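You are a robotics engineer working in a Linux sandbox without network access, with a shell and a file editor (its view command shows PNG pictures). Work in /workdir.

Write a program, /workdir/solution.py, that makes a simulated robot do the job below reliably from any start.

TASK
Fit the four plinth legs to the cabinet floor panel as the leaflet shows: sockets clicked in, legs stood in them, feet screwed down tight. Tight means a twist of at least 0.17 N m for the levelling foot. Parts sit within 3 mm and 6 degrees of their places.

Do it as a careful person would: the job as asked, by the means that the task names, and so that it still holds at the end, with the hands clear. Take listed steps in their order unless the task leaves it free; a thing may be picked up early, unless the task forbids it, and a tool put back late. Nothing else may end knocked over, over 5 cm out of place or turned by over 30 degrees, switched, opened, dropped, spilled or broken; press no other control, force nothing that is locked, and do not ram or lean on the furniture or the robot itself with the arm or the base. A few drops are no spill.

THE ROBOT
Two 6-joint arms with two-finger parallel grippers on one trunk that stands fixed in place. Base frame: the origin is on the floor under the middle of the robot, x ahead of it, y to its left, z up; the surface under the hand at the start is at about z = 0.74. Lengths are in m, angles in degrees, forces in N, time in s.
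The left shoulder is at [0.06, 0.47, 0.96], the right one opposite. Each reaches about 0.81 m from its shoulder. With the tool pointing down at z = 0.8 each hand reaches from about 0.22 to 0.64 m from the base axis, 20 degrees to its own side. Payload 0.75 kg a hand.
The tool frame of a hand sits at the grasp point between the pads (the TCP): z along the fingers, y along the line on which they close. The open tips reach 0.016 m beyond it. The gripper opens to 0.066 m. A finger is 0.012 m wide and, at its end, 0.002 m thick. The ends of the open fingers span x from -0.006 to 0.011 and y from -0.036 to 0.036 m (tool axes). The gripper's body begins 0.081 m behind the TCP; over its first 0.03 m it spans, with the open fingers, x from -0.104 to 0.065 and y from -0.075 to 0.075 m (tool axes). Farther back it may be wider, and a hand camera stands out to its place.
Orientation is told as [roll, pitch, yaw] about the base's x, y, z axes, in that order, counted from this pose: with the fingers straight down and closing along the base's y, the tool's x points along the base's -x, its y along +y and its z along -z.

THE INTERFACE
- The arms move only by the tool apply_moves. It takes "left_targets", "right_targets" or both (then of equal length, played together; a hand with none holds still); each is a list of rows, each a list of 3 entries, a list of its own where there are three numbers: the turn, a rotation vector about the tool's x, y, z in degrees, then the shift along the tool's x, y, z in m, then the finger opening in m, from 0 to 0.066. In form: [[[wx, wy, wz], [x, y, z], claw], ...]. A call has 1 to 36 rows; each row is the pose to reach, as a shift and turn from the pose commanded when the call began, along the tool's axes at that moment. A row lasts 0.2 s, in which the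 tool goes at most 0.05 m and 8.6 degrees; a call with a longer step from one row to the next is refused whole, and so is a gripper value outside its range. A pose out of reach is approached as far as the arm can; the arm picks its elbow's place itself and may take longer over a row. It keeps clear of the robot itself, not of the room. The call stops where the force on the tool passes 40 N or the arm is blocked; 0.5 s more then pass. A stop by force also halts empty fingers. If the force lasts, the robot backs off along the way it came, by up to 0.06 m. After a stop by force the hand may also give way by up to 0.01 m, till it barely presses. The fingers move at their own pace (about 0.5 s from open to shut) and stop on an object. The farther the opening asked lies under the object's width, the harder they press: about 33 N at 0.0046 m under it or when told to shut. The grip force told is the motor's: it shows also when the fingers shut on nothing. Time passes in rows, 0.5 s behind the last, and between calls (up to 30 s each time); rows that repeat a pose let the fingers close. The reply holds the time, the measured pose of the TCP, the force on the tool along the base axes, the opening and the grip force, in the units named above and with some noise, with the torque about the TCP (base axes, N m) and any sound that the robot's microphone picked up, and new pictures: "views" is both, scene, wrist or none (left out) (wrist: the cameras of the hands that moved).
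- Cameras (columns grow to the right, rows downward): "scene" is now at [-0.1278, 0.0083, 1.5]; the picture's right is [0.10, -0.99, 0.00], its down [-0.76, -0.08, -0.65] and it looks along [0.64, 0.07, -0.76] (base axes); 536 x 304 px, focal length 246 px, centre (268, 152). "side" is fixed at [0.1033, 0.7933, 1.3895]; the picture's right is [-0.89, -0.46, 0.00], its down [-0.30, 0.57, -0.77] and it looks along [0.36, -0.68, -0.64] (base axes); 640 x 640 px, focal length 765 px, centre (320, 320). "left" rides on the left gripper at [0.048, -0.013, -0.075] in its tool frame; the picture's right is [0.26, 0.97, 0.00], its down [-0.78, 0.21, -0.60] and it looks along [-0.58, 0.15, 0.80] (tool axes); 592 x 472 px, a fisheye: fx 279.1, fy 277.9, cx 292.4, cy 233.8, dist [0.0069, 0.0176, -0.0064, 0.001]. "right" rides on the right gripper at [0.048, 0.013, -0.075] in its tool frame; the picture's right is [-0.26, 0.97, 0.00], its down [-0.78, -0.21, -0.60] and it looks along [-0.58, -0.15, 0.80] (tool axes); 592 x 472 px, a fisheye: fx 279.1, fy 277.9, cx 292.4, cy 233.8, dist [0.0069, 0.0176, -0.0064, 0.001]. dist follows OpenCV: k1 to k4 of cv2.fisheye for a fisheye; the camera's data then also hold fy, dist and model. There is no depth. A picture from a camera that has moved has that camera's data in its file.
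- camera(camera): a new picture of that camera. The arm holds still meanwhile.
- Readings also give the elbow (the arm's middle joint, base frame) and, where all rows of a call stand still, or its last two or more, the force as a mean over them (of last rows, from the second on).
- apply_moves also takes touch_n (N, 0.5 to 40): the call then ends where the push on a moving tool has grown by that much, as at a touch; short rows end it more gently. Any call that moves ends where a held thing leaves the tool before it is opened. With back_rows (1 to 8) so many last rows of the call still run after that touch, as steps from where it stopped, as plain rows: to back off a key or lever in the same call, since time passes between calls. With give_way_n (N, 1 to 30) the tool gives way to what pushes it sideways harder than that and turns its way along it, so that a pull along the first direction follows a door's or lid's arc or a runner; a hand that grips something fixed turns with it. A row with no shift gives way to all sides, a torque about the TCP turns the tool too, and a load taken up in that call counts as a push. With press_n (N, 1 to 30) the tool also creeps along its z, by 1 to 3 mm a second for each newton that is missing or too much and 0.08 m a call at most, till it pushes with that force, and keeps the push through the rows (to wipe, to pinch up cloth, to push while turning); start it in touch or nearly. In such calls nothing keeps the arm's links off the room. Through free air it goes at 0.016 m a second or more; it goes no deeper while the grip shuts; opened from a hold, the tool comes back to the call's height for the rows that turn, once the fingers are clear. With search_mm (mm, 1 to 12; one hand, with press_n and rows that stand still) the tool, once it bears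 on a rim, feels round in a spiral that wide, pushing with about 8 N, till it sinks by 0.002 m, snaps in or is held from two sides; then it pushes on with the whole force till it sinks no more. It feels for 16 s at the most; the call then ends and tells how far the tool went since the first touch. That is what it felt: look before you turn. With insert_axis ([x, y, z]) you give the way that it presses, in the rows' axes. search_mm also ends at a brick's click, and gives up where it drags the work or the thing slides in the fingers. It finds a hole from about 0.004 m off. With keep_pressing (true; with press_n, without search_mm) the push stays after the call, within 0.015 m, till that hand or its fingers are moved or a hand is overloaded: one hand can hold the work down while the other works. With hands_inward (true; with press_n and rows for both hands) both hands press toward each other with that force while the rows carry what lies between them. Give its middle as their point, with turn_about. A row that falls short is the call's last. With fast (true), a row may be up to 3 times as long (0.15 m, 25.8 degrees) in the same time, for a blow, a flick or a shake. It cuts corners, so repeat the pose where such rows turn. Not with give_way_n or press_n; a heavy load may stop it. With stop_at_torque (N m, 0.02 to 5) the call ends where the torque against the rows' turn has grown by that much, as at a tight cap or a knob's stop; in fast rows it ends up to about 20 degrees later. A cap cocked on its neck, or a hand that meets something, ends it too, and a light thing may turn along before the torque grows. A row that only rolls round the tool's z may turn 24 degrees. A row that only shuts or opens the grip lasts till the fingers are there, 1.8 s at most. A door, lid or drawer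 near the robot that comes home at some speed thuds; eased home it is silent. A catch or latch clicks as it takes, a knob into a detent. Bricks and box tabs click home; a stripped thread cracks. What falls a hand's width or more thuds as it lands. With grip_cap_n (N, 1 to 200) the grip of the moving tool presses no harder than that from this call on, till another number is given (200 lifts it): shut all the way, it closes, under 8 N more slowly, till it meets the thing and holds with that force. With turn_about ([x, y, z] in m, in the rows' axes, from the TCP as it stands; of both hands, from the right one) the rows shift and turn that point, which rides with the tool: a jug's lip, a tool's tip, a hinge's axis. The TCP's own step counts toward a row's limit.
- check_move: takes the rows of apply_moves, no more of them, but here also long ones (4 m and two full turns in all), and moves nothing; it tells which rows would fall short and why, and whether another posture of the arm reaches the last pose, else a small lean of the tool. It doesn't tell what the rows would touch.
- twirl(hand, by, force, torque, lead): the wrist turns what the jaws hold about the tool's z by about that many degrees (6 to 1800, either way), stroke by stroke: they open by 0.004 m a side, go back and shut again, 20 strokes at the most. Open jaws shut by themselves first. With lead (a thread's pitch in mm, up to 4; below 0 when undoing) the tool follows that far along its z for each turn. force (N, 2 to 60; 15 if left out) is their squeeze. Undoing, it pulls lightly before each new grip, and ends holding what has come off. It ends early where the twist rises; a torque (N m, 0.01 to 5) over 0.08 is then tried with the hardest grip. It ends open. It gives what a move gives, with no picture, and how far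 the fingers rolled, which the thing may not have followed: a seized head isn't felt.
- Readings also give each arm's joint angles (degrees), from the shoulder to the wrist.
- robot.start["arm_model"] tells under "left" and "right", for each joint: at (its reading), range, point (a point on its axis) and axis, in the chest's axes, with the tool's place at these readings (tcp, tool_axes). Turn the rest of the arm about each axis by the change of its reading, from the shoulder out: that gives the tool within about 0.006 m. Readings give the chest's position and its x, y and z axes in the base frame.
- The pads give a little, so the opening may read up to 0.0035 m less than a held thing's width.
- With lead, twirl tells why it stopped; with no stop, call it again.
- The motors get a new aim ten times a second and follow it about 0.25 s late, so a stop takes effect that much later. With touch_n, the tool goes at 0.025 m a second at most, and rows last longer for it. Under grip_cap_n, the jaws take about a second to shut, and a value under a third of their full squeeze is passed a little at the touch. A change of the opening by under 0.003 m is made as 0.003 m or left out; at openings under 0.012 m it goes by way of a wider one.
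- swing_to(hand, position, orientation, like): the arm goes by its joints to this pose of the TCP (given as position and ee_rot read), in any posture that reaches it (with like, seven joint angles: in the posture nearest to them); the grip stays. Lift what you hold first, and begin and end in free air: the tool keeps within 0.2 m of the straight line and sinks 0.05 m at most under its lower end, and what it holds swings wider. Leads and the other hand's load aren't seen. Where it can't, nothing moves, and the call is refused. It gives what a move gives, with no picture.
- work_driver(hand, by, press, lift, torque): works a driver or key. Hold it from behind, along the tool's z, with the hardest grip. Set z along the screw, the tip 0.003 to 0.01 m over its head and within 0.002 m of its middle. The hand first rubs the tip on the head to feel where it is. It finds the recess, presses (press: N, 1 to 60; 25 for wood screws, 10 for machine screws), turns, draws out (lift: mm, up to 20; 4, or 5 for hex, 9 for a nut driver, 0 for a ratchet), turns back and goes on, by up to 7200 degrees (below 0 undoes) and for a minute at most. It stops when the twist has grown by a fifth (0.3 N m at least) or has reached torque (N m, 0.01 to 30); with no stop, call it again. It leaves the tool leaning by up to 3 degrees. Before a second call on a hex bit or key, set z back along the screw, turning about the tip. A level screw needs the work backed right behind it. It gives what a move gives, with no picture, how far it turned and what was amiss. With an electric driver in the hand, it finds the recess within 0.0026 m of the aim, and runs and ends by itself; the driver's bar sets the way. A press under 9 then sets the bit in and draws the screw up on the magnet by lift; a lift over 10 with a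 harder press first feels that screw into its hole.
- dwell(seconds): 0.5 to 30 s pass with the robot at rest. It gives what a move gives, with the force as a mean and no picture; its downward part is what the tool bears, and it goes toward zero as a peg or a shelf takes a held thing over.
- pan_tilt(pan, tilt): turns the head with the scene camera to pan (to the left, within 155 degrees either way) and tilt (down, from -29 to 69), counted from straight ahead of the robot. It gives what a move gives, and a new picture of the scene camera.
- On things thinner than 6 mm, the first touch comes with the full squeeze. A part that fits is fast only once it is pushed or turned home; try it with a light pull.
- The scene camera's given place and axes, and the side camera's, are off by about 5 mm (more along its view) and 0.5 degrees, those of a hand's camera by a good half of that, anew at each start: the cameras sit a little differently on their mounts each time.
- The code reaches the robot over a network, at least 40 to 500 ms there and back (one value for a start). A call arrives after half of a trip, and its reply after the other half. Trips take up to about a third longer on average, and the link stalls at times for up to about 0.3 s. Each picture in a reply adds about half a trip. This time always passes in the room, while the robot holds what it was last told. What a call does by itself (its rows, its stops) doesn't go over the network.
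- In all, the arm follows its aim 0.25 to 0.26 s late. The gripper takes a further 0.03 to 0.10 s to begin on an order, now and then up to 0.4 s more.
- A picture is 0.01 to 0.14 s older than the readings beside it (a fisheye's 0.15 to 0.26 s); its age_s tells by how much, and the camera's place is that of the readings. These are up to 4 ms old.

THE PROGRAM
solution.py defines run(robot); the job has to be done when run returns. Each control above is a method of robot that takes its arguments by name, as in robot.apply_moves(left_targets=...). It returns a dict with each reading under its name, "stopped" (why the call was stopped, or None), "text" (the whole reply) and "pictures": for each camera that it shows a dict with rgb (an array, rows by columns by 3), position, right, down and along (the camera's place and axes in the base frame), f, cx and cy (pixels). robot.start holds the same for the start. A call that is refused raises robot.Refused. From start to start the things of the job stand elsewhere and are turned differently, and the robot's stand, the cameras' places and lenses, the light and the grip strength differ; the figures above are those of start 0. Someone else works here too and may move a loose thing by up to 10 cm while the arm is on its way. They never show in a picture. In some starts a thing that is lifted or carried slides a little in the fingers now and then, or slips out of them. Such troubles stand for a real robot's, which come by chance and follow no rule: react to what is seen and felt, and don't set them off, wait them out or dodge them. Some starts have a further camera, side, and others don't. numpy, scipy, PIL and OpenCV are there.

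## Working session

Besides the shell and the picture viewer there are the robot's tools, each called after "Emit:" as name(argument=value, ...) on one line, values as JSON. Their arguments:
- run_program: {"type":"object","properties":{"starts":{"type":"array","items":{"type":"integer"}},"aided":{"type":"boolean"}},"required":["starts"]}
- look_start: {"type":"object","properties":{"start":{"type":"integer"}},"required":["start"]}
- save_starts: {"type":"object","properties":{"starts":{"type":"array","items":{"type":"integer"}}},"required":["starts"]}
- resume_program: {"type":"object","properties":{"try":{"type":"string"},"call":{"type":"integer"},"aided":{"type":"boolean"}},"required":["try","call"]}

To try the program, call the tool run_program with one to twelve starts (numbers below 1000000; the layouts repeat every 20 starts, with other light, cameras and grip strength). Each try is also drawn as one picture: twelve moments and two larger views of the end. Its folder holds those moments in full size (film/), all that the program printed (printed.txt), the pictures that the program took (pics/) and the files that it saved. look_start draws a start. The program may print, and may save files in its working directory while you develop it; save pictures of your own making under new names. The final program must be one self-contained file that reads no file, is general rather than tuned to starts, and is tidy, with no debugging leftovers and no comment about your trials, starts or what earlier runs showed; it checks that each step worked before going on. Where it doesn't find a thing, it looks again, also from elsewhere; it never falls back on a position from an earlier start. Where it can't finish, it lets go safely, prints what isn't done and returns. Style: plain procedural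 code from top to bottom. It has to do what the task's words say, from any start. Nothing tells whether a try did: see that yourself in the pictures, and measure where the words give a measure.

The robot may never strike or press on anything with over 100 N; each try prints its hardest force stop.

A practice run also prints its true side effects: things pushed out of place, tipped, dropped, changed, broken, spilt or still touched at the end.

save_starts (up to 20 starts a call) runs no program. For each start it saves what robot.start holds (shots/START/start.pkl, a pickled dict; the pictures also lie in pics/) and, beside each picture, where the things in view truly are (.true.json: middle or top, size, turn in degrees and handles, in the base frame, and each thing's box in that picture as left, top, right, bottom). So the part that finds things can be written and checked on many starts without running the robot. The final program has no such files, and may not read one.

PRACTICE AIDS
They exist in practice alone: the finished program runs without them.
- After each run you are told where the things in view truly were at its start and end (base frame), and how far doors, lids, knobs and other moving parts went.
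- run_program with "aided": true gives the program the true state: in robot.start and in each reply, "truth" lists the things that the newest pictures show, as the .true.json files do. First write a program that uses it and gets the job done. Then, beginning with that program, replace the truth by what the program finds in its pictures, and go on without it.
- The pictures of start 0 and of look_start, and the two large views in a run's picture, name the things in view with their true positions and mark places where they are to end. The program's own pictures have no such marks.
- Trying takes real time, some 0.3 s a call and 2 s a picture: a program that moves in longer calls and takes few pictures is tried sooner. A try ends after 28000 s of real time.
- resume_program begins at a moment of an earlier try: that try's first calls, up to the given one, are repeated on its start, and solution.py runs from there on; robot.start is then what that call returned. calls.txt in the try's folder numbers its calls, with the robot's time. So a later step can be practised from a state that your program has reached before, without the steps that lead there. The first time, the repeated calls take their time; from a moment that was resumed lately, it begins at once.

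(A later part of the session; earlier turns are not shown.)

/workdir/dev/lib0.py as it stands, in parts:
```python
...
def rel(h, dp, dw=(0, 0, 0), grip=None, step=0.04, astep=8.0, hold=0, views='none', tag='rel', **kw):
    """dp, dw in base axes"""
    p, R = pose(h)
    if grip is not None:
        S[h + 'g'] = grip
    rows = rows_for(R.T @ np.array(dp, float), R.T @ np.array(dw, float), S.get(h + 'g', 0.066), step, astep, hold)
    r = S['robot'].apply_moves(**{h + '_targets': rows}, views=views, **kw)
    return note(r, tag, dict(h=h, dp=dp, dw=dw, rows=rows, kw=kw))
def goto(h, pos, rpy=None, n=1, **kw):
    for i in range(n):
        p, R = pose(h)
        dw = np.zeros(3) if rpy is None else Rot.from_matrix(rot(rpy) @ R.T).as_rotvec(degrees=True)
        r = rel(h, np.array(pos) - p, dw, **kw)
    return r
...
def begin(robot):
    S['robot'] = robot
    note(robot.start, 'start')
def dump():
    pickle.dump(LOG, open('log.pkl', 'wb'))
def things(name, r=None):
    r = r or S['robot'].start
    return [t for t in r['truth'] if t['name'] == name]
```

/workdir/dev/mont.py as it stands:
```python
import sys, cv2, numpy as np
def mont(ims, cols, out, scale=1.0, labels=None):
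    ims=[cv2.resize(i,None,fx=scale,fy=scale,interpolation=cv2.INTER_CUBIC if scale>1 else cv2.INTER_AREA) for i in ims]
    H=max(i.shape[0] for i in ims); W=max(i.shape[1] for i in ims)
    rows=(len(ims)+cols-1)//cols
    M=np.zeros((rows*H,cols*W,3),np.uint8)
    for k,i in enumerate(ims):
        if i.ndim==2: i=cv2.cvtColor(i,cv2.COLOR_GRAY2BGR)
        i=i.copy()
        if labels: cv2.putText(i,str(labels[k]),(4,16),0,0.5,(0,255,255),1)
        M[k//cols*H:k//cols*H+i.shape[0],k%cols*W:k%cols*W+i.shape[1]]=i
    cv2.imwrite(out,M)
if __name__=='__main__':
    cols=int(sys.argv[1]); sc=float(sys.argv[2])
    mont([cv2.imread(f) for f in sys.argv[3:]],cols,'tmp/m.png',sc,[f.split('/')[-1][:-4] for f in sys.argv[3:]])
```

View /workdir/tmp/m.png

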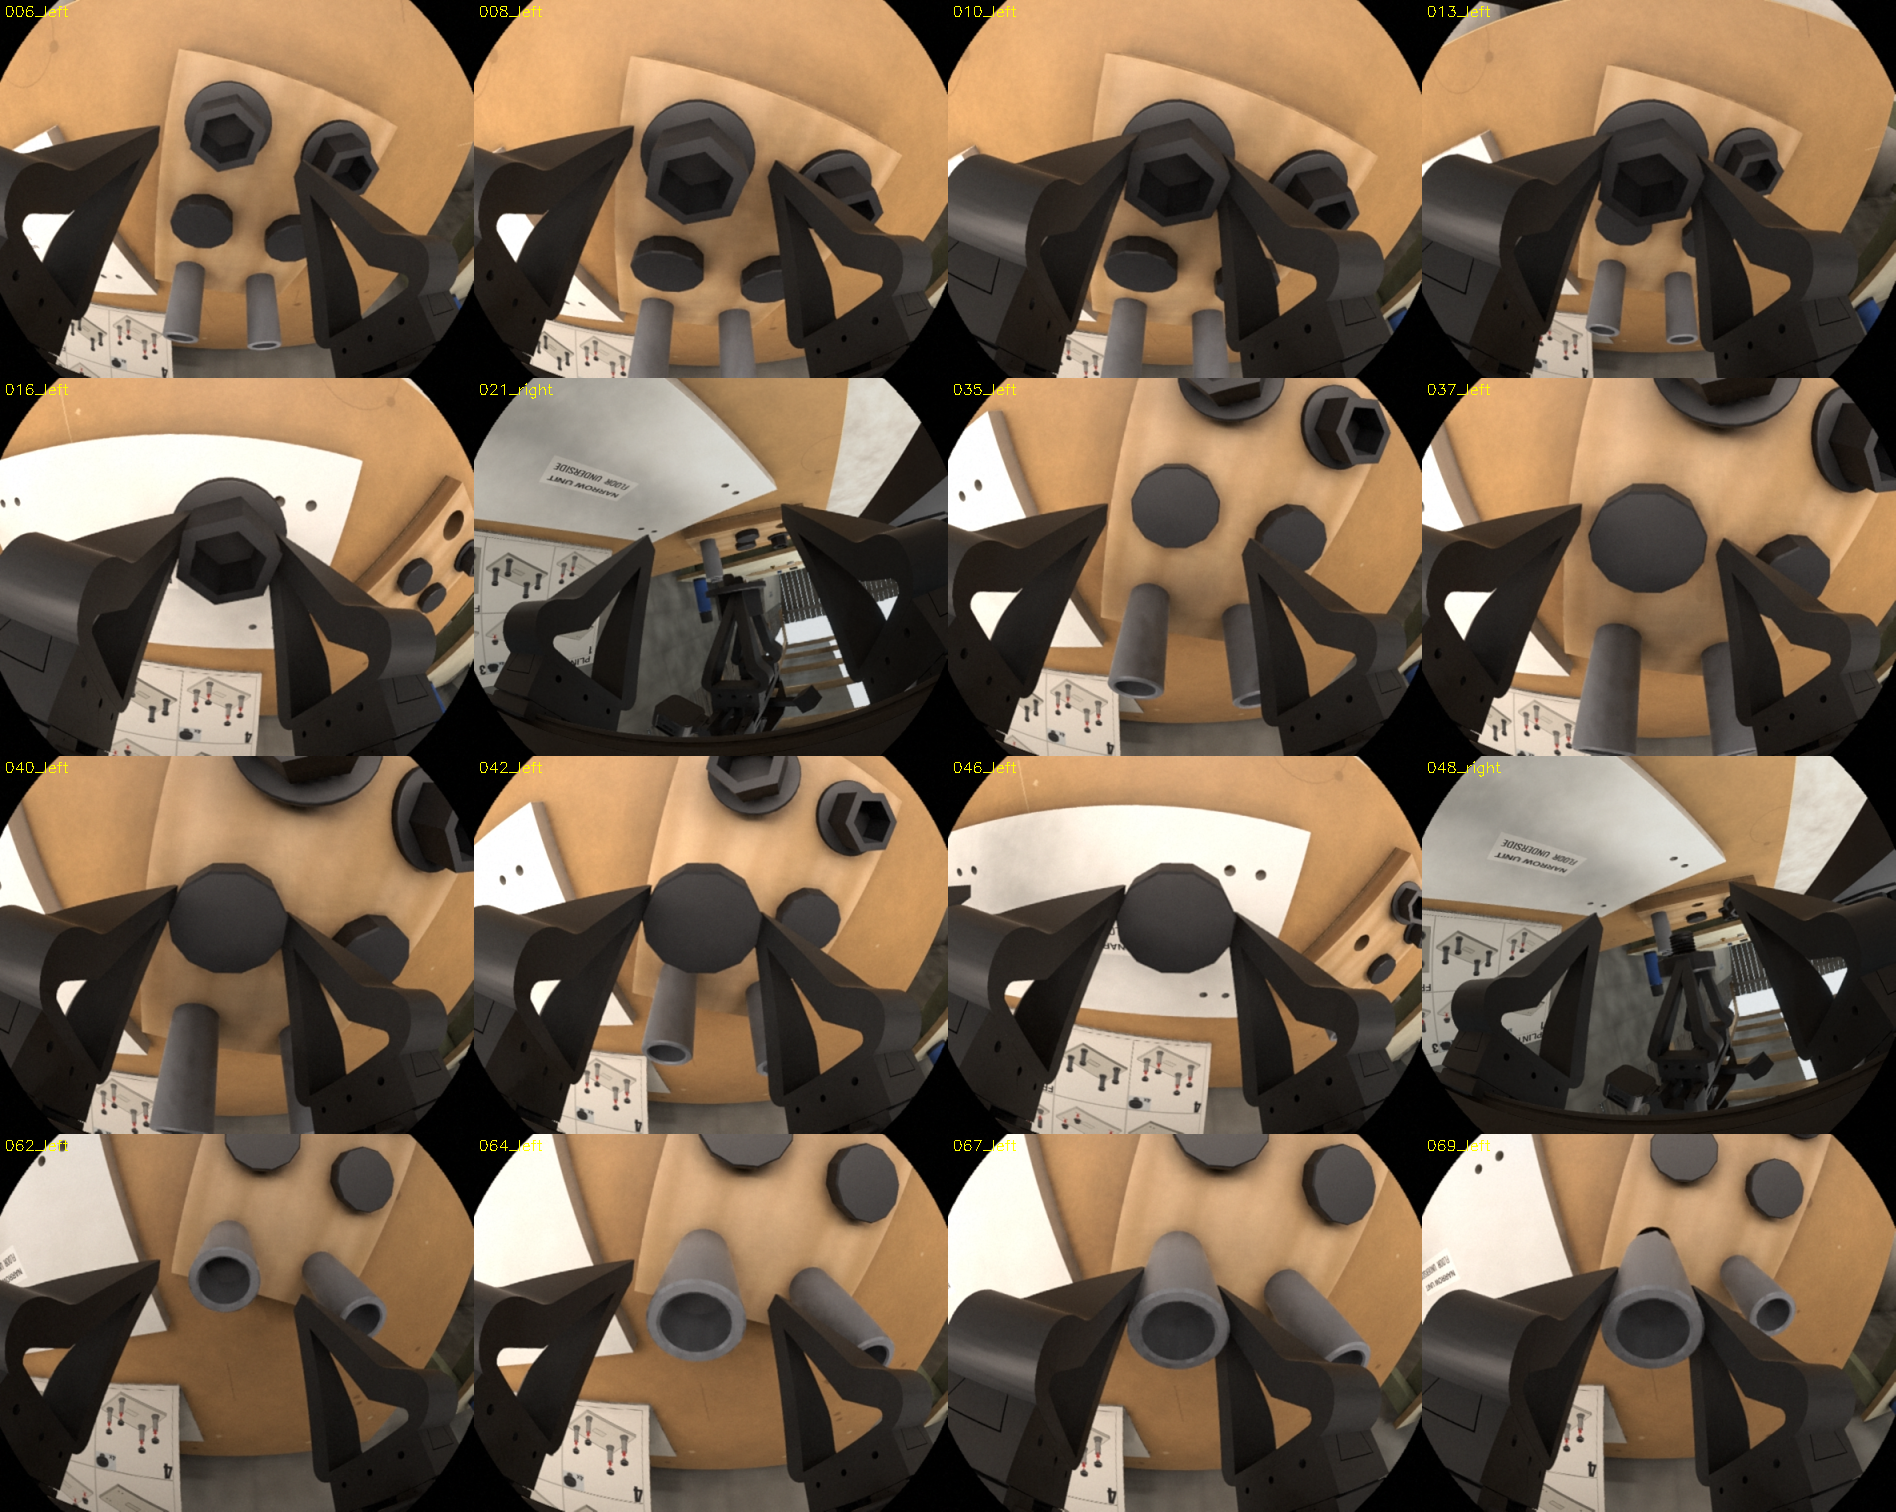

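```bash
cd /workdir; python3 - <<'E'
import cv2,numpy as np,sys
sys.path.insert(0,'dev')
from mont import mont
ims=[]
g=lambda i:(255*(i/255.)**0.55).astype(np.uint8)
for f in ['021_right','048_right','075_right']:
    i=cv2.imread(f'runs/004_start0/pics/{f}.png'); ims.append(cv2.resize(g(i[160:300,260:400]),None,fx=4,fy=4,interpolation=cv2.INTER_CUBIC))
for f in ['022_side','049_side','076_side']:
    i=cv2.imread(f'runs/004_start0/pics/{f}.png'); ims.append(cv2.resize(g(i[140:280,300:440]),None,fx=4,fy=4,interpolation=cv2.INTER_CUBIC))
mont(ims,3,'tmp/m.png')
E
```

```text
(no output)
```

View /workdir/tmp/m.png

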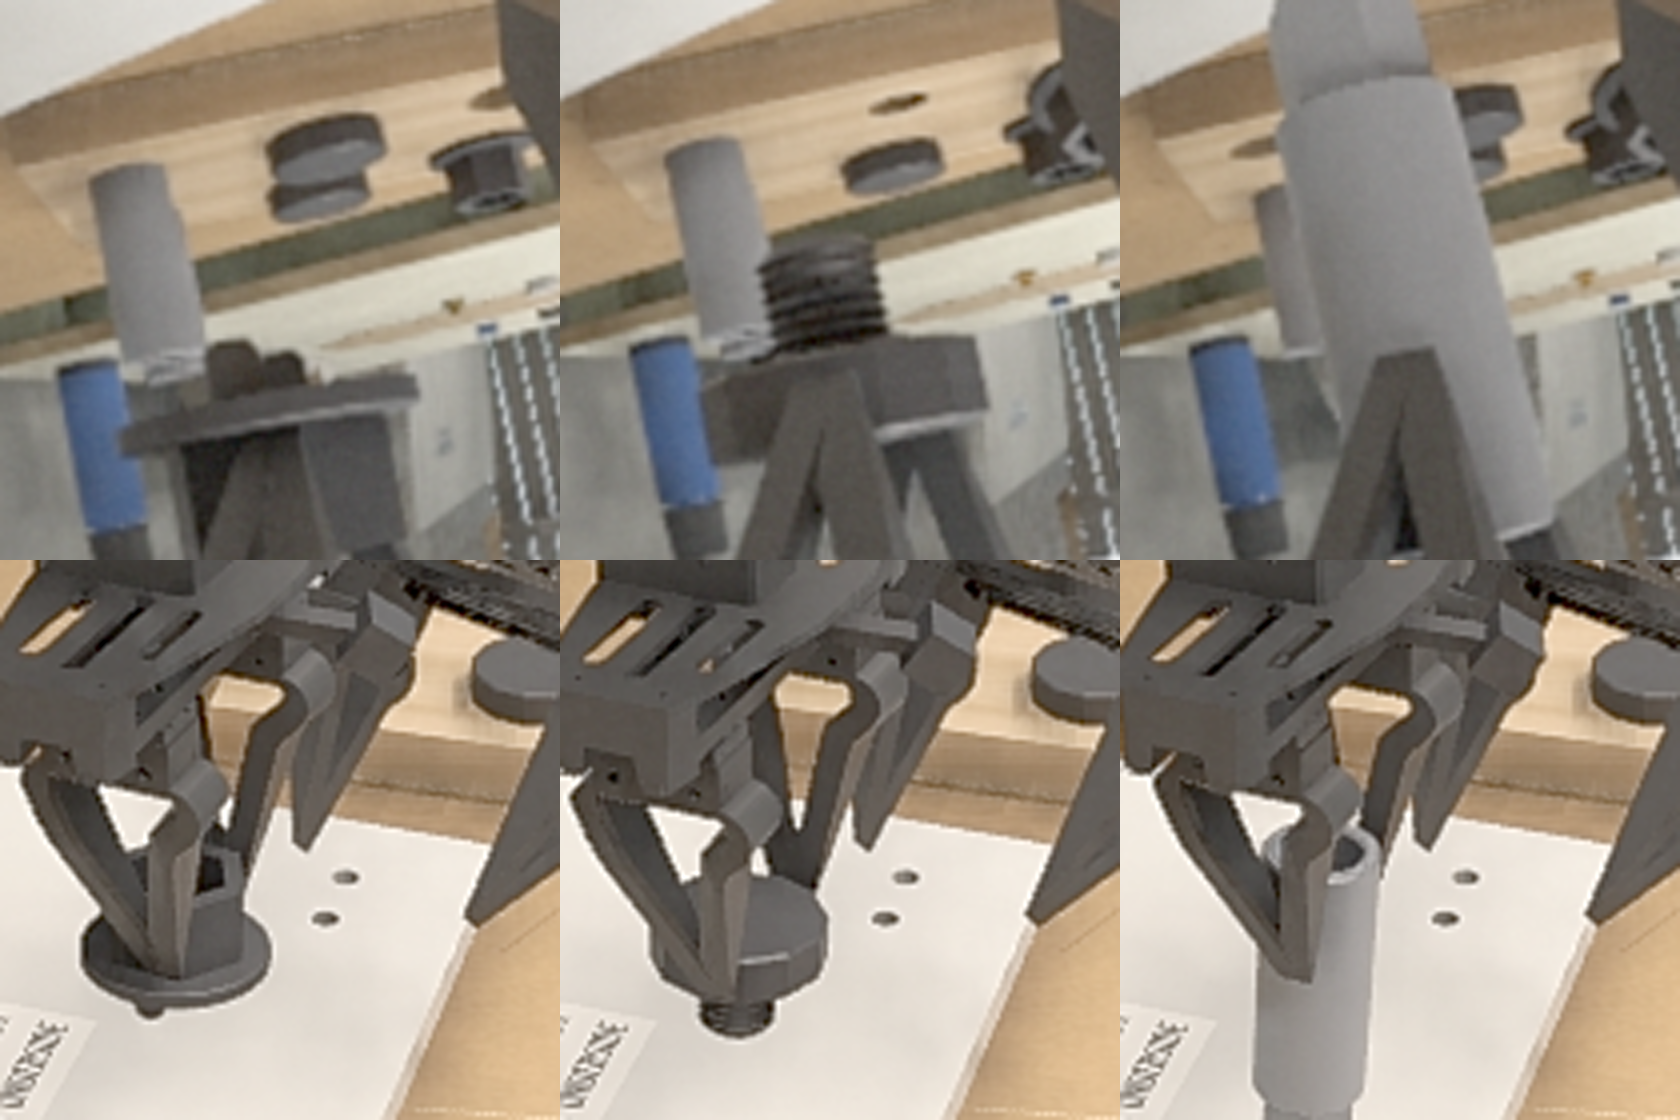

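```bash
cd /workdir; cat > dev/e3.py <<'E'
def run(robot):
    begin(robot)
    P = things('cabinet floor panel')[0]
    c = np.array(P['centre'][:2]); yaw = P['yaw'] + 90
    for h, o, s in (('right', 'left', -1), ('left', 'right', 1)):
        goto(o, [0.33, -s * 0.40, 0.97], [0, 0, 0])
        base = np.array([c[0] - 0.09, c[1] + s * 0.13, 0.84])
        goto(h, base + [0, 0, 0.06], [0, 0, yaw])
        goto(h, base, [0, 0, yaw], n=2, views='wrist', tag='base')
        for g in (0.05, 0.035, 0.018, 0.0, 0.066):
            rel(h, [0, 0, 0], grip=g, hold=3, views='wrist', tag='grip')
        for a in (-40, -40, 40, 40, 40, 40, -40, -40):
            rel(h, [0, 0, 0], [0, 0, a], hold=2, views='wrist', tag='roll')
        for ax in range(3):
            for d in (2, 2, 2, 2, -2, -2, -2, -2):
                v = np.zeros(3); v[ax] = d / 1000
                rel(h, v, hold=1, views='wrist', tag='small')
        for q in ([0.0, 0, -0.04], [0.08, 0, 0], [0.0, -s * 0.1, 0], [-0.03, -s * 0.1, 0.03], [-0.03, 0, 0.1], [0, 0, 0]):
            goto(h, base + q, [0, 0, yaw], hold=1, views='wrist', tag='big')
        goto(h, base + [0, 0, 0.1], [0, 0, 0])
    dump()
E
cat dev/lib0.py dev/e3.py > solution.py
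```

```text
(no output)
```

Emit:
run_program(starts=[0,3,9], aided=true)

```text
start 0: the program ran to its end; ended at 126 s after 96 calls; force stops 0; side effects: none; picture: runs/005_start0/film.png
truly, at the start (base frame, m): cabinet floor panel middle [0.529, 0.057, 0.749], turned -81.0 degrees; plinth leg middle [0.558, 0.435, 0.796], turned -107.0 degrees; plinth leg middle [0.542, -0.249, 0.796], turned -77.0 degrees; plinth leg middle [0.534, 0.357, 0.796], turned -107.0 degrees; plinth leg middle [0.56, -0.329, 0.796], turned -77.0 degrees; leg socket middle [0.396, 0.485, 0.776], turned -107.0 degrees; levelling foot middle [0.477, 0.46, 0.764], turned -107.0 degrees; leg socket middle [0.376, -0.287, 0.776], turned -77.0 degrees; levelling foot middle [0.459, -0.268, 0.764], turned -77.0 degrees; leg socket middle [0.371, 0.407, 0.776], turned -107.0 degrees; levelling foot middle [0.452, 0.382, 0.764], turned -107.0 degrees; leg socket middle [0.394, -0.367, 0.776], turned -77.0 degrees; levelling foot middle [0.477, -0.348, 0.764], turned -77.0 degrees; parts rack middle [0.465, 0.421, 0.754], turned -107.0 degrees; parts rack middle [0.468, -0.308, 0.754], turned -77.0 degrees
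truly, at the end (base frame, m): cabinet floor panel middle [0.529, 0.057, 0.749], turned -81.0 degrees; plinth leg middle [0.558, 0.435, 0.796], turned -107.0 degrees; plinth leg middle [0.542, -0.249, 0.796], turned -77.0 degrees; plinth leg middle [0.534, 0.357, 0.796], turned -107.0 degrees; plinth leg middle [0.56, -0.329, 0.796], turned -77.0 degrees; leg socket middle [0.396, 0.485, 0.776], turned -107.0 degrees; levelling foot middle [0.477, 0.46, 0.764], turned -107.0 degrees; leg socket middle [0.376, -0.287, 0.776], turned -77.0 degrees; levelling foot middle [0.459, -0.268, 0.764], turned -77.0 degrees; leg socket middle [0.371, 0.407, 0.776], turned -107.0 degrees; levelling foot middle [0.452, 0.382, 0.764], turned -107.0 degrees; leg socket middle [0.394, -0.367, 0.776], turned -77.0 degrees; levelling foot middle [0.477, -0.348, 0.764], turned -77.0 degrees; parts rack middle [0.468, -0.308, 0.754], turned -77.0 degrees; parts rack middle [0.465, 0.421, 0.754], turned -107.0 degrees; leaflet middle [0.842, 0.071, 0.873], turned -87.0 degrees

start 3: the program ran to its end; ended at 149 s after 96 calls; force stops 0; side effects: none; picture: runs/005_start3/film.png
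truly, at the start (base frame, m): cabinet floor panel middle [0.463, 0.045, 0.749], turned -94.0 degrees; plinth leg middle [0.553, 0.471, 0.796], turned -78.0 degrees; plinth leg middle [0.59, -0.283, 0.796], turned -83.0 degrees; plinth leg middle [0.569, 0.391, 0.796], turned -78.0 degrees; plinth leg middle [0.6, -0.364, 0.796], turned -83.0 degrees; leg socket middle [0.386, 0.436, 0.776], turned -78.0 degrees; levelling foot middle [0.469, 0.453, 0.764], turned -78.0 degrees; leg socket middle [0.421, -0.303, 0.776], turned -83.0 degrees; levelling foot middle [0.506, -0.293, 0.764], turned -83.0 degrees; leg socket middle [0.403, 0.355, 0.776], turned -78.0 degrees; levelling foot middle [0.486, 0.373, 0.764], turned -78.0 degrees; leg socket middle [0.431, -0.384, 0.776], turned -83.0 degrees; levelling foot middle [0.515, -0.374, 0.764], turned -83.0 degrees; parts rack middle [0.478, 0.413, 0.754], turned -78.0 degrees; parts rack middle [0.51, -0.333, 0.754], turned -83.0 degrees
truly, at the end (base frame, m): cabinet floor panel middle [0.463, 0.045, 0.749], turned -94.0 degrees; plinth leg middle [0.553, 0.471, 0.796], turned -78.0 degrees; plinth leg middle [0.59, -0.283, 0.796], turned -83.0 degrees; plinth leg middle [0.569, 0.391, 0.796], turned -78.0 degrees; plinth leg middle [0.6, -0.364, 0.796], turned -83.0 degrees; leg socket middle [0.386, 0.436, 0.776], turned -78.0 degrees; levelling foot middle [0.469, 0.453, 0.764], turned -78.0 degrees; leg socket middle [0.421, -0.303, 0.776], turned -83.0 degrees; levelling foot middle [0.506, -0.293, 0.764], turned -83.0 degrees; leg socket middle [0.403, 0.355, 0.776], turned -78.0 degrees; levelling foot middle [0.486, 0.373, 0.764], turned -78.0 degrees; leg socket middle [0.431, -0.384, 0.776],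 turned -83.0 degrees; levelling foot middle [0.515, -0.374, 0.764], turned -83.0 degrees; parts rack middle [0.51, -0.333, 0.754], turned -83.0 degrees; parts rack middle [0.478, 0.413, 0.754], turned -78.0 degrees

start 9: the program ran to its end; ended at 166 s after 96 calls; force stops 0; side effects: none; picture: runs/005_start9/film.png
truly, at the start (base frame, m): cabinet floor panel middle [0.472, 0.041, 0.749], turned -89.0 degrees; plinth leg middle [0.609, 0.445, 0.796], turned -85.0 degrees; plinth leg middle [0.5, -0.29, 0.796], turned -94.0 degrees; plinth leg middle [0.617, 0.363, 0.796], turned -85.0 degrees; plinth leg middle [0.494, -0.372, 0.796], turned -94.0 degrees; leg socket middle [0.44, 0.43, 0.776], turned -85.0 degrees; levelling foot middle [0.525, 0.437, 0.764], turned -85.0 degrees; leg socket middle [0.33, -0.278, 0.776], turned -94.0 degrees; levelling foot middle [0.415, -0.284, 0.764], turned -94.0 degrees; leg socket middle [0.447, 0.348, 0.776], turned -85.0 degrees; levelling foot middle [0.532, 0.356, 0.764], turned -85.0 degrees; leg socket middle [0.325, -0.36, 0.776], turned -94.0 degrees; levelling foot middle [0.409, -0.366, 0.764], turned -94.0 degrees; parts rack middle [0.528, 0.397, 0.754], turned -85.0 degrees; parts rack middle [0.412, -0.325, 0.754], turned -94.0 degrees
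truly, at the end (base frame, m): cabinet floor panel middle [0.472, 0.041, 0.749], turned -89.0 degrees; plinth leg middle [0.609, 0.445, 0.796], turned -85.0 degrees; plinth leg middle [0.5, -0.29, 0.796], turned -94.0 degrees; plinth leg middle [0.617, 0.363, 0.796], turned -85.0 degrees; plinth leg middle [0.494, -0.372, 0.796], turned -94.0 degrees; leg socket middle [0.44, 0.43, 0.776], turned -85.0 degrees; levelling foot middle [0.525, 0.437, 0.764], turned -85.0 degrees; leg socket middle [0.33, -0.278, 0.776], turned -94.0 degrees; levelling foot middle [0.415, -0.284, 0.764], turned -94.0 degrees; leg socket middle [0.447, 0.348, 0.776], turned -85.0 degrees; levelling foot middle [0.532, 0.356, 0.764], turned -85.0 degrees; leg socket middle [0.325, -0.36, 0.776], turned -94.0 degrees; levelling foot middle [0.409, -0.366, 0.764], turned -94.0 degrees; parts rack middle [0.412, -0.325, 0.754], turned -94.0 degrees; parts rack middle [0.528, 0.397, 0.754], turned -85.0 degrees; leaflet middle [0.774, 0.037, 0.873], turned -93.0 degrees
```

```bash
cd /workdir; cat > dev/vis0.py <<'E'
import numpy as np, cv2, pickle, json, math
from scipy.spatial.transform import Rotation as Rot
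np.set_printoptions(precision=4, suppress=True, linewidth=220)
R0 = np.diag([-1.0, 1.0, -1.0])
def frame(p=(0,0,0), R=np.eye(3)):
    T = np.eye(4); T[:3,:3] = R; T[:3,3] = p; return T
def turn(v):
    return Rot.from_rotvec(np.asarray(v, float), degrees=True).as_matrix()
def rotvec(R):
    return Rot.from_matrix(R[:3,:3]).as_rotvec(degrees=True)
def apply(T, P):
    return np.asarray(P) @ T[:3,:3].T + T[:3,3]
inv = np.linalg.inv
def cam_pose(pic):
    R = np.array([pic['right'], pic['down'], pic['along']]).T
    u,_,vt = np.linalg.svd(R)
    return frame(pic['position'], u @ vt)
def tool_pose(r, h):
    return frame(r[h+'_position'], Rot.from_euler('xyz', r[h+'_ee_rot'], degrees=True).as_matrix() @ R0)
def pixels(pic, c):
    if pic.get('model') == 'fisheye':
        r = np.hypot(c[...,0], c[...,1]); th = np.arctan2(r, c[...,2]); k = pic['dist']; t2 = np.minimum(th,1.6)**2
        s = th * (1 + t2*(k[0] + t2*(k[1] + t2*(k[2] + t2*k[3])))) / np.maximum(r, 1e-9)
    else:
        s = 1 / np.maximum(c[...,2], 1e-6)
    return np.stack([pic['cx'] + pic['f']*c[...,0]*s, pic['cy'] + pic.get('fy', pic['f'])*c[...,1]*s], -1)
def rays(pic, uv):
    uv = np.asarray(uv, float)
    x = (uv[..., 0] - pic['cx']) / pic['f']; y = (uv[..., 1] - pic['cy']) / pic.get('fy', pic['f'])
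    if pic.get('model') == 'fisheye':
        td = np.hypot(x, y); th = td.copy(); k = pic['dist']
        for _ in range(8):
            th = td / (1 + k[0]*th**2 + k[1]*th**4 + k[2]*th**6 + k[3]*th**8)
        s = np.sin(th) / np.maximum(td, 1e-9)
        return np.stack([x*s, y*s, np.cos(th)], -1)
    d = np.stack([x, y, np.ones_like(x)], -1)
    return d / np.linalg.norm(d, axis=-1, keepdims=True)
def sample(img, uv):
    uv = np.asarray(uv, np.float32)
    sh = uv.shape[:-1]
    m = uv.reshape(-1, 2); n = len(m); w = 1024; pad = (-n) % w
    m = np.vstack([m, np.zeros((pad, 2), np.float32)]).reshape(-1, w, 2)
    o = cv2.remap(img, m, None, cv2.INTER_LINEAR, borderMode=cv2.BORDER_CONSTANT)
    return o.reshape((-1,) + img.shape[2:])[:n].reshape(sh + img.shape[2:])
PL, PW, PT = 0.42, 0.265, 0.018
HOLES = np.array([[sx*0.0825, sy*0.155 + d, 0] for sx in (-1,1) for sy in (-1,1) for d in (-0.016,0.016)])
def panel_edges(eye, holes=None, hr=0.0045):
    """points, tangents(outward normal to the right of tangent seen from above), kind"""
    P=[];N=[];K=[]
    for ax,half,other in ((0,PW/2,PL/2),(1,PL/2,PW/2)):
        for s in (-1,1):
            t=np.arange(-other+0.004,other-0.003,0.004)
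            p=np.zeros((len(t),3)); p[:,ax]=s*half; p[:,1-ax]=t
            side = eye[ax]*s>half
            n=np.zeros((len(t),3)); n[:,ax]=s
            P.append(p);N.append(n);K+= [1 if side else 0]*len(t)
    if holes is not None:
        a=np.linspace(0,2*np.pi,16,endpoint=False); c=np.stack([np.cos(a),np.sin(a),0*a],1)
        for q in holes:
            P.append(q+hr*c); N.append(-c); K+=[2]*len(a)
    P=np.vstack(P);N=np.vstack(N)
    return P,np.cross([0,0,1.],N),N,np.array(K)
def image_normals(pic,T,P,D,N):
    uv=pixels(pic,apply(T,P)); t=pixels(pic,apply(T,P+1e-4*D))-uv
    t/=np.maximum(np.linalg.norm(t,axis=1,keepdims=True),1e-12)
    n=np.stack([t[:,1],-t[:,0]],1)
    n*=np.sign(((pixels(pic,apply(T,P+1e-4*N))-uv)*n).sum(1))[:,None]
    return uv,n,t
def profiles(img,uv,n,t,reach,step=0.5):
    s=np.arange(-reach-3,reach+3.01,step)
    q=uv[:,None,None]+s[None,:,None,None]*n[:,None,None]+np.array([-1,0,1.])[None,None,:,None]*t[:,None,None]
    return s,sample(img,q).mean(2)
def fit_panel(pic,T,holes=HOLES,reaches=(40,20,8,4,2,2),draw=None):
    """T: panel in camera frame"""
    rgb=pic['rgb'].astype(np.float32)
    T0=T.copy()
    for reach in reaches:
        P,D,N,K=panel_edges(inv(T)[:3,3],holes if reach<=4 else None)
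        uv,n,t=image_normals(pic,T,P,D,N)
        s,pr=profiles(rgb,uv,n,t,reach)
        b=pr[...,2]; g=(b[:,4:-8]-b[:,8:-4])
        ins=pr[:,:-12]; out=pr[:,12:]; ss=s[6:-6]
        white=(ins[...,2]>0.72*ins[...,0])&(ins[...,2]>90)
        table=(out[...,2]<0.68*out[...,0])&(out[...,0]>60)
        ok=white&(table|(K>0)[:,None])&(g>8)
        sc=np.where(ok,g,0)
        if reach>4: sc=sc*(K==0)[:,None]+sc*(K==1)[:,None]*table*0.5
        i=sc.argmax(1); r=np.arange(len(i)); good=(sc[r,i]>0)&(i>0)&(i<len(ss)-1)&(K!=1 if reach<=4 else True)
        i=np.clip(i,1,len(ss)-2); a,bb,c=g[r,i-1],g[r,i],g[r,i+1]
        off=ss[i]+0.5*np.clip(0.5*(a-c)/np.minimum(a-2*bb+c,-1e-6),-1,1)
        tgt=uv+off[:,None]*n
        Pg,ng,tg,Kg=P[good],n[good],tgt[good],K[good]
        if good.sum()<10: return None
        bias=np.zeros(2)
        for it in range(5):
            def res(T): return ((pixels(pic,apply(T,Pg))-tg)*ng).sum(1)
            e0=res(T); e=e0+bias[0]*(Kg==0)+bias[1]*(Kg==2)
            J=np.stack([(res(frame(v[:3],turn(v[3:]))@T)-e0) for v in np.diag([1e-4]*3+[0.1]*3)]+[0.1*(Kg==0),0.1*(Kg==2)],1)
            w=1/(1+(e/max(0.4,reach/6))**2)**2
            A=J.T@(J*w[:,None])+np.diag([1e-5]*3+[1e-4]*3+[0.05,0.01])
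            x=-np.linalg.solve(A,J.T@(w*e))
            T=frame(x[:3]*1e-4,turn(x[3:6]*0.1))@T; bias+=0.1*x[6:]
    if draw is not None:
        for q,ww in zip(tg,w): cv2.circle(draw,(int(q[0]*16),int(q[1]*16)),12,(0,255,0) if ww>0.3 else (0,0,255),-1,cv2.LINE_AA,4)
    return T,dict(n=int((w>0.3).sum()),rms=float(np.sqrt((w*e*e).sum()/w.sum())),bias=bias,sd=np.sqrt(np.diag(inv(A)))[:6]*0.3*np.array([.1]*6),P=Pg,tg=tg,ng=ng,K=Kg,w=w,e=e)
E
cat > tmp/a.py <<'E'
import sys; sys.path.insert(0,'dev')
from vis0 import *
from mont import mont
for st in sys.argv[1:]:
    L=pickle.load(open(f'runs/{st}/log.pkl','rb'))
    P=[t for t in L[0][2]['truth'] if 'panel' in t['name']][0]
    W=frame(P['centre'][:2]+[0.758],turn([0,0,P['yaw']+90]))
    ims=[];out=[]
    for tag,a,r in L[1:]:
        if not r.get('pictures'): continue
        h=a['h']; pic=r['pictures'][h]; C=cam_pose(pic); Tt=tool_pose(r,h)
        d=cv2.cvtColor(pic['rgb'],cv2.COLOR_RGB2BGR).copy()
        f=fit_panel(pic,inv(C)@W,draw=d)
        if f is None: print('fail'); continue
        T,i=f; Ct=W@inv(T); Tn=Ct@inv(C)@Tt
        print(h[0],tag,np.round(np.array(a['dp'])*1e3),a['dw'][2].__round__(),'read',np.round(Tt[:3,3]*1e3,1),'err',np.round((Tn[:3,3]-Tt[:3,3])*1e3,1),np.round(rotvec(Ct[:3,:3]@C[:3,:3].T),2),i['n'],round(i['rms'],2),np.round(i['bias'],1))
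        if tag in('big','roll'): ims.append(d)
        out.append((h,tag,a,r,T,i))
    mont(ims[::2][:12],4,'tmp/m.png',0.7)
    pickle.dump((W,out),open(f'tmp/fit_{st}.pkl','wb'))
E
python3 tmp/a.py 005_start9
```

```text
r base [ -1.  -1. -67.] 0 read [381.7 -91.1 840.8] err [ 0.5 -4.1 17.2] [-1.09  1.55 -1.3 ] 153 0.11 [ 0.3 -0.2]
r base [ 0.  2. -1.] 0 read [379.9 -92.4 834.7] err [ 1.6 -4.7  3.6] [-0.97  0.97 -1.29] 139 0.12 [ 0.3 -0.2]
r grip [0. 0. 0.] 0 read [380.  -91.9 834.8] err [ 0.2 -5.3  0.8] [-1.27  1.42 -1.21] 116 0.12 [ 0.4 -0.1]
r grip [0. 0. 0.] 0 read [379.7 -92.  834.9] err [ 0.1 -5.3  0.8] [-1.31  1.44 -1.24] 106 0.13 [ 0.4 -0.2]
r grip [0. 0. 0.] 0 read [379.3 -90.6 835.1] err [ 1.3 -4.7  0.9] [-1.39  1.72 -1.38] 103 0.15 [-0.  -0.1]
r grip [0. 0. 0.] 0 read [380.  -91.  835.1] err [ 0.8 -5.   0.5] [-1.45  1.46 -1.51] 101 0.13 [ 0.2 -0.2]
r grip [0. 0. 0.] 0 read [379.7 -91.  835.1] err [ 0.7 -5.2  0.9] [-1.3   1.49 -1.26] 139 0.11 [ 0.4 -0.1]
r roll [0. 0. 0.] -40 read [379.2 -88.3 834.5] err [-0.2 -4.3 -0.2] [-1.24  1.54 -1.16] 122 0.11 [ 0.3 -0.1]
r roll [0. 0. 0.] -40 read [381.5 -87.2 834.4] err [ 0.4 -2.5 -0.3] [-1.19  1.7  -0.96] 98 0.13 [ 0.2 -0.2]
r roll [0. 0. 0.] 40 read [379.8 -88.1 834.2] err [-0.3 -3.9 -0.2] [-1.38  1.56 -1.15] 122 0.12 [ 0.4 -0.1]
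r roll [0. 0. 0.] 40 read [381.1 -88.9 834.3] err [-0.1 -5.2  0.9] [-1.3   1.47 -1.22] 141 0.11 [ 0.5 -0.3]
r roll [0. 0. 0.] 40 read [381.7 -90.  834.2] err [ 1.9 -7.  -0.2] [-1.13  1.19 -1.31] 196 0.14 [ 0.3 -0.2]
r roll [0. 0. 0.] 40 read [382.2 -89.8 833.9] err [ 3.5 -6.6  0. ] [-0.92  0.97 -1.21] 346 0.12 [ 0.3 -0.1]
r roll [0. 0. 0.] -40 read [380.  -89.6 834.1] err [ 1.9 -6.4  0.1] [-1.2   1.12 -1.22] 200 0.14 [ 0.2 -0.2]
r roll [0. 0. 0.] -40 read [379.  -87.2 833.9] err [ 0.4 -5.   1. ] [-1.23  1.4  -1.19] 138 0.11 [ 0.4 -0.2]
r small [2. 0. 0.] 0 read [379.4 -88.8 833.8] err [ 0.2 -5.1  1.1] [-1.32  1.48 -1.21] 136 0.11 [ 0.4 -0.2]
r small [2. 0. 0.] 0 read [381.6 -88.7 833.9] err [-0.8 -5.9  0.9] [-1.31  1.46 -1.2 ] 135 0.11 [ 0.5 -0.2]
r small [2. 0. 0.] 0 read [383.6 -88.2 834.1] err [-0.3 -5.2  1.1] [-1.26  1.44 -1.19] 136 0.11 [ 0.5 -0.2]
r small [2. 0. 0.] 0 read [385.1 -89.2 833.8] err [-0.2 -5.4  1. ] [-1.27  1.4  -1.18] 135 0.11 [ 0.5 -0.3]
r small [-2.  0.  0.] 0 read [385.1 -89.3 833.9] err [-0.  -5.3  1.1] [-1.28  1.44 -1.21] 137 0.12 [ 0.5 -0.3]
r small [-2.  0.  0.] 0 read [385.9 -88.4 834.1] err [ 0.1 -5.1  0.9] [-1.31  1.51 -1.23] 138 0.11 [ 0.4 -0.1]
r small [-2.  0.  0.] 0 read [385.  -89.3 832.4] err [ 0.4 -4.8  1.4] [-1.24  1.43 -1.2 ] 139 0.12 [ 0.4 -0.2]
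r small [-2.  0.  0.] 0 read [382.7 -89.1 830.4] err [ 0.2 -5.2  1.1] [-1.3   1.46 -1.22] 136 0.11 [ 0.4 -0.2]
r small [0. 2. 0.] 0 read [381.7 -89.  830.5] err [ 0.6 -5.   1.1] [-1.26  1.45 -1.23] 133 0.11 [ 0.4 -0.1]
r small [0. 2. 0.] 0 read [380.5 -88.4 831.2] err [ 0.3 -5.3  0.9] [-1.32  1.47 -1.23] 135 0.11 [ 0.4 -0.1]
r small [0. 2. 0.] 0 read [380.2 -86.1 832.9] err [-0.1 -5.3  0.7] [-1.26  1.42 -1.18] 138 0.11 [ 0.5 -0.2]
r small [0. 2. 0.] 0 read [380.6 -84.1 834.5] err [ 0.1 -5.5  1.4] [-1.25  1.39 -1.15] 137 0.12 [ 0.4 -0.2]
r small [ 0. -2.  0.] 0 read [380.9 -83.6 834.5] err [ 0.  -5.2  1.2] [-1.3   1.45 -1.21] 135 0.11 [ 0.5 -0.2]
r small [ 0. -2.  0.] 0 read [380.4 -84.2 832.8] err [ 0.1 -5.1  1.1] [-1.31  1.42 -1.2 ] 139 0.11 [ 0.5 -0.3]
r small [ 0. -2.  0.] 0 read [379.9 -85.  831.1] err [ 0.2 -5.1  1. ] [-1.3   1.46 -1.21] 137 0.11 [ 0.4 -0.1]
r small [ 0. -2.  0.] 0 read [379.3 -87.7 828.5] err [-0. -5.  1.] [-1.3   1.39 -1.17] 134 0.11 [ 0.4 -0.2]
r small [0. 0. 2.] 0 read [378.6 -88.5 828.7] err [-0.1 -5.5  0.8] [-1.3   1.45 -1.2 ] 133 0.11 [ 0.4 -0.1]
r small [0. 0. 2.] 0 read [378.8 -88.8 830. ] err [ 0.1 -5.1  1. ] [-1.33  1.48 -1.23] 133 0.11 [ 0.4 -0.2]
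r small [0. 0. 2.] 0 read [378.  -89.6 830.2] err [ 0.4 -5.   0.8] [-1.35  1.55 -1.24] 134 0.11 [ 0.4 -0.2]
r small [0. 0. 2.] 0 read [377.7 -90.1 831.9] err [-0.1 -5.6  0.5] [-1.32  1.45 -1.19] 133 0.11 [ 0.4 -0.2]
r small [ 0.  0. -2.] 0 read [378.  -89.8 832.2] err [ 0.2 -5.3  1. ] [-1.3   1.46 -1.22] 134 0.11 [ 0.4 -0.1]
r small [ 0.  0. -2.] 0 read [378.5 -89.2 832.5] err [ 0.3 -5.   1.1] [-1.33  1.51 -1.24] 134 0.12 [ 0.4 -0.2]
r small [ 0.  0. -2.] 0 read [379.3 -88.5 832.4] err [ 0.4 -5.1  1.1] [-1.29  1.47 -1.19] 134 0.12 [ 0.3 -0.1]
r small [ 0.  0. -2.] 0 read [379.7 -88.2 832.4] err [ 0.1 -5.1  1.2] [-1.29  1.46 -1.21] 138 0.11 [ 0.4 -0.2]
r big [  2.  -1. -32.] 0 read [383.8 -87.4 806.2] err [ 0.1 -5.2  1.5] [-1.39  1.56 -1.17] 129 0.11 [ 0.4 -0.2]
r big [78. -2. 34.] 0 read [458.4 -92.4 834.1] err [ 0.  -5.1 -0.5] [-1.2   1.67 -1.25] 117 0.11 [ 0.3 -0.1]
r big [-76. 103.   6.] 0 read [382.1  10.2 840.5] err [ 0.1 -7.5 -0.1] [-1.39  1.26 -1.05] 166 0.15 [ 0.4 -0.2]
r big [-30.   1.  29.] -1 read [355.2  10.9 857.7] err [ 0.6 -6.5  0.9] [-1.27  1.08 -1.04] 193 0.12 [ 0.5 -0.2]
r big [  -3. -100.   82.] 0 read [348.9 -87.2 943.3] err [ 1.  -5.1  1.5] [-1.21  1.07 -1.13] 204 0.13 [ 0.5 -0.2]
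r big [  33.   -2. -103.] 0 read [382.6 -86.8 851.2] err [ 0.2 -5.3  3.2] [-1.25  1.51 -1.28] 145 0.11 [ 0.4 -0.2]
l base [  1.  -3. -60.] 1 read [386.6 166.5 844.5] err [-5.5  0.8 11.5] [ 1.32 -0.37  1.16] 137 0.12 [ 0.4 -0.2]
l base [-5.  5. -5.] 0 read [381.  168.5 838.4] err [-5.2  0.5  6.2] [ 1.39 -0.67  1.14] 131 0.11 [ 0.5 -0.2]
l grip [0. 0. 0.] 0 read [380.3 169.8 836.7] err [-5.4  0.1  5.5] [ 1.24 -0.39  1.08] 122 0.13 [ 0.3 -0.2]
l grip [0. 0. 0.] 0 read [380.  169.9 836.4] err [-5.   0.   5.4] [ 1.27 -0.34  1.12] 127 0.15 [ 0.2 -0.1]
l grip [0. 0. 0.] 0 read [379.8 169.8 836.2] err [-5.1 -0.   5.3] [ 1.26 -0.33  1.16] 124 0.14 [ 0.2 -0.2]
l grip [0. 0. 0.] 0 read [379.5 170.1 836. ] err [-5.5 -0.1  5.4] [ 1.33 -0.43  1.26] 117 0.12 [ 0.3 -0.2]
l grip [0. 0. 0.] 0 read [379.7 170.1 835.7] err [-5.5  0.   5.7] [ 1.21 -0.38  1.1 ] 126 0.12 [ 0.4 -0.1]
l roll [0. 0. 0.] -40 read [379.4 171.  835.6] err [-3.4  3.1  6.4] [ 1.21 -0.02  1.13] 181 0.11 [ 0.  -0.1]
l roll [0. 0. 0.] -40 read [379.7 171.3 835. ] err [-0.7  5.6  5.4] [ 1.25 -0.4   1.  ] 341 0.11 [ 0.4 -0.1]
l roll [0. 0. 0.] 40 read [379.1 171.3 834.8] err [-3.4  3.5  6. ] [ 1.26 -0.22  1.1 ] 183 0.12 [ 0.2 -0.1]
l roll [0. 0. 0.] 40 read [378.8 170.8 834.6] err [-5.9  1.   5.6] [ 1.46 -0.28  1.06] 128 0.12 [ 0.3 -0.2]
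l roll [0. 0. 0.] 40 read [377.7 170.9 833.6] err [-4.2 -2.7  5.1] [ 1.15 -0.57  1.  ] 124 0.1 [ 0.4 -0.3]
l roll [0. 0. 0.] 40 read [378.1 170.  833.3] err [-1.2 -5.6  5.1] [ 1.56 -0.52  0.93] 108 0.14 [ 0.4 -0.3]
l roll [0. 0. 0.] -40 read [377.8 170.5 833.1] err [-4.1 -3.3  5.1] [ 1.34 -0.58  0.98] 119 0.11 [ 0.3 -0. ]
l roll [0. 0. 0.] -40 read [376.7 173.3 833.2] err [-5.6  0.2  5.9] [ 1.25 -0.46  1.07] 125 0.11 [ 0.4 -0.2]
l small [2. 0. 0.] 0 read [377.9 172.2 834. ] err [-5.5  0.1  5.7] [ 1.22 -0.45  1.08] 132 0.11 [ 0.4 -0.2]
l small [2. 0. 0.] 0 read [378.7 171.4 833.8] err [-5.7  0.   5.8] [ 1.24 -0.43  1.07] 129 0.12 [ 0.4 -0.3]
l small [2. 0. 0.] 0 read [380.3 171.7 833.9] err [-5.3  0.1  6.3] [ 1.29 -0.38  1.11] 125 0.12 [ 0.4 -0.3]
l small [2. 0. 0.] 0 read [382.3 172.  834. ] err [-5.6 -0.1  6.1] [ 1.25 -0.45  1.1 ] 128 0.12 [ 0.4 -0.2]
l small [-2.  0.  0.] 0 read [382.5 171.9 834. ] err [-5.4 -0.2  6.2] [ 1.27 -0.39  1.12] 129 0.12 [ 0.4 -0.3]
l small [-2.  0.  0.] 0 read [382.8 171.6 833.9] err [-5.8 -0.1  6. ] [ 1.26 -0.48  1.07] 128 0.11 [ 0.4 -0.1]
l small [-2.  0.  0.] 0 read [382.4 172.  833. ] err [-5.7 -0.1  5.7] [ 1.28 -0.42  1.09] 128 0.12 [ 0.3 -0.2]
l small [-2.  0.  0.] 0 read [380.2 173.4 830.9] err [-4.9  0.1  6.3] [ 1.21 -0.45  1.12] 126 0.12 [ 0.4 -0.2]
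l small [0. 2. 0.] 0 read [379.1 174.2 829.8] err [-5.2 -0.   6.1] [ 1.21 -0.46  1.07] 128 0.12 [ 0.4 -0.2]
l small [0. 2. 0.] 0 read [378.2 175.4 828.3] err [-5.4  0.1  5.9] [ 1.25 -0.4   1.07] 125 0.11 [ 0.4 -0.2]
l small [0. 2. 0.] 0 read [376.  177.1 826.8] err [-5.8  0.1  5.7] [ 1.25 -0.45  1.05] 129 0.13 [ 0.4 -0.2]
l small [0. 2. 0.] 0 read [376.8 179.  827.8] err [-5.6 -0.   5.9] [ 1.29 -0.42  1.04] 123 0.12 [ 0.4 -0.2]
l small [ 0. -2.  0.] 0 read [376.8 179.1 827.9] err [-5.7  0.3  5.8] [ 1.24 -0.46  1.02] 130 0.11 [ 0.3 -0.1]
l small [ 0. -2.  0.] 0 read [376.6 179.3 828.1] err [-5.5  0.1  6.2] [ 1.27 -0.39  1.07] 128 0.11 [ 0.4 -0.2]
l small [ 0. -2.  0.] 0 read [377.7 178.  829.6] err [-5.7  0.5  5.2] [ 1.27 -0.42  1.05] 129 0.12 [ 0.4 -0.1]
l small [ 0. -2.  0.] 0 read [377.9 175.8 831.3] err [-5.7  0.2  5.8] [ 1.25 -0.43  1.04] 130 0.12 [ 0.3 -0.1]
l small [0. 0. 2.] 0 read [377.6 176.  831.8] err [-5.6 -0.   5.8] [ 1.24 -0.42  1.07] 128 0.11 [ 0.4 -0.2]
l small [0. 0. 2.] 0 read [376.4 176.5 831.8] err [-5.5  0.   6. ] [ 1.28 -0.42  1.08] 128 0.11 [ 0.4 -0.2]
l small [0. 0. 2.] 0 read [376.7 176.1 832.9] err [-5.2  0.1  5.9] [ 1.25 -0.48  1.08] 127 0.12 [ 0.4 -0.2]
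l small [0. 0. 2.] 0 read [376.7 176.1 833.6] err [-5.4  0.1  5.8] [ 1.32 -0.46  1.08] 127 0.12 [ 0.4 -0.2]
l small [ 0.  0. -2.] 0 read [377.  175.8 833.9] err [-5.4  0.2  5.7] [ 1.33 -0.43  1.1 ] 127 0.12 [ 0.4 -0.1]
l small [ 0.  0. -2.] 0 read [377.4 175.3 834.1] err [-5.4 -0.   6. ] [ 1.29 -0.43  1.08] 128 0.11 [ 0.3 -0.2]
l small [ 0.  0. -2.] 0 read [378.  174.4 834.2] err [-5.2  0.1  5.8] [ 1.29 -0.41  1.08] 127 0.12 [ 0.3 -0.1]
l small [ 0.  0. -2.] 0 read [379.6 172.9 834.2] err [-5.6 -0.2  5.9] [ 1.25 -0.4   1.09] 131 0.12 [ 0.4 -0.3]
l big [  2.  -2. -34.] 0 read [383.5 168.7 803.7] err [-5.7  0.2  5.6] [ 1.2  -0.32  1.  ] 120 0.11 [ 0.4 -0.1]
l big [79.  2. 36.] 0 read [457.8 171.5 836.3] err [-5.3  0.7  5.4] [ 1.43 -0.4   1.37] 119 0.13 [ 0.3 -0.1]
l big [ -76. -100.    4.] 0 read [382.7  72.8 839. ] err [-5.   0.8  4.9] [ 1.13 -0.74  1.23] 148 0.15 [ 0.1 -0. ]
l big [-31.  -2.  31.] 0 read [354.5  69.5 861.7] err [-4.8 -0.6  5.8] [ 1.16 -0.95  1.34] 189 0.14 [ 0.4 -0.1]
l big [ -3. 102.  78.] 0 read [350.6 169.6 940.6] err [-5.1  0.7  6.4] [ 1.32 -0.72  1.44] 188 0.13 [ 0.3 -0.1]
l big [  31.    1. -101.] 0 read [379.7 169.2 848.5] err [-5.6  0.2  6.6] [ 1.24 -0.58  1.04] 139 0.11 [ 0.5 -0.3]
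```

```bash
cd /workdir; cat > dev/e4.py <<'E'
def run(robot):
    begin(robot)
    P = things('cabinet floor panel')[0]
    c = np.array(P['centre'][:2]); yaw = P['yaw'] + 90
    for h, o, s in (('right', 'left', -1), ('left', 'right', 1)):
        goto(o, [0.30, -s * 0.42, 0.97], [0, 0, 0])
        for x, y, z, rpy in ((0.38, 0.13, 0.92, (0, 0, 0)), (0.38, 0.13, 0.83, (0, 0, 0)), (0.38, 0.13, 0.83, (0, 0, -70)), (0.38, 0.13, 0.83, (0, 0, 40)), (0.35, 0.0, 0.83, (0, 0, 0)),
                             (0.5, 0.13, 0.83, (0, 0, 0)), (0.55, 0.1, 0.83, (0, -30, -30)), (0.45, 0.1, 0.85, (0, -25, 0)), (0.45, 0.1, 0.85, (20, 0, 0)), (0.45, 0.1, 0.85, (-20, 0, 0)),
                             (0.36, 0.12, 0.9, (0, 20, 0)), (0.33, 0.3, 0.92, (0, 0, -50)), (0.5, 0.33, 0.92, (0, 0, -90)), (0.58, 0.33, 0.92, (0, -10, -100)), (0.4, 0.42, 0.94, (0, 0, -70)),
                             (0.3, 0.2, 1.02, (0, 0, -20)), (0.45, 0.15, 1.0, (0, 0, -20))):
            goto(h, [x, s * y + c[1] * (y < 0.2), z], [rpy[0] * s, rpy[1], rpy[2] * s], hold=6, views='wrist', tag='wide')
    dump()
E
cat dev/lib0.py dev/e4.py > solution.py
```

```text
(no output)
```

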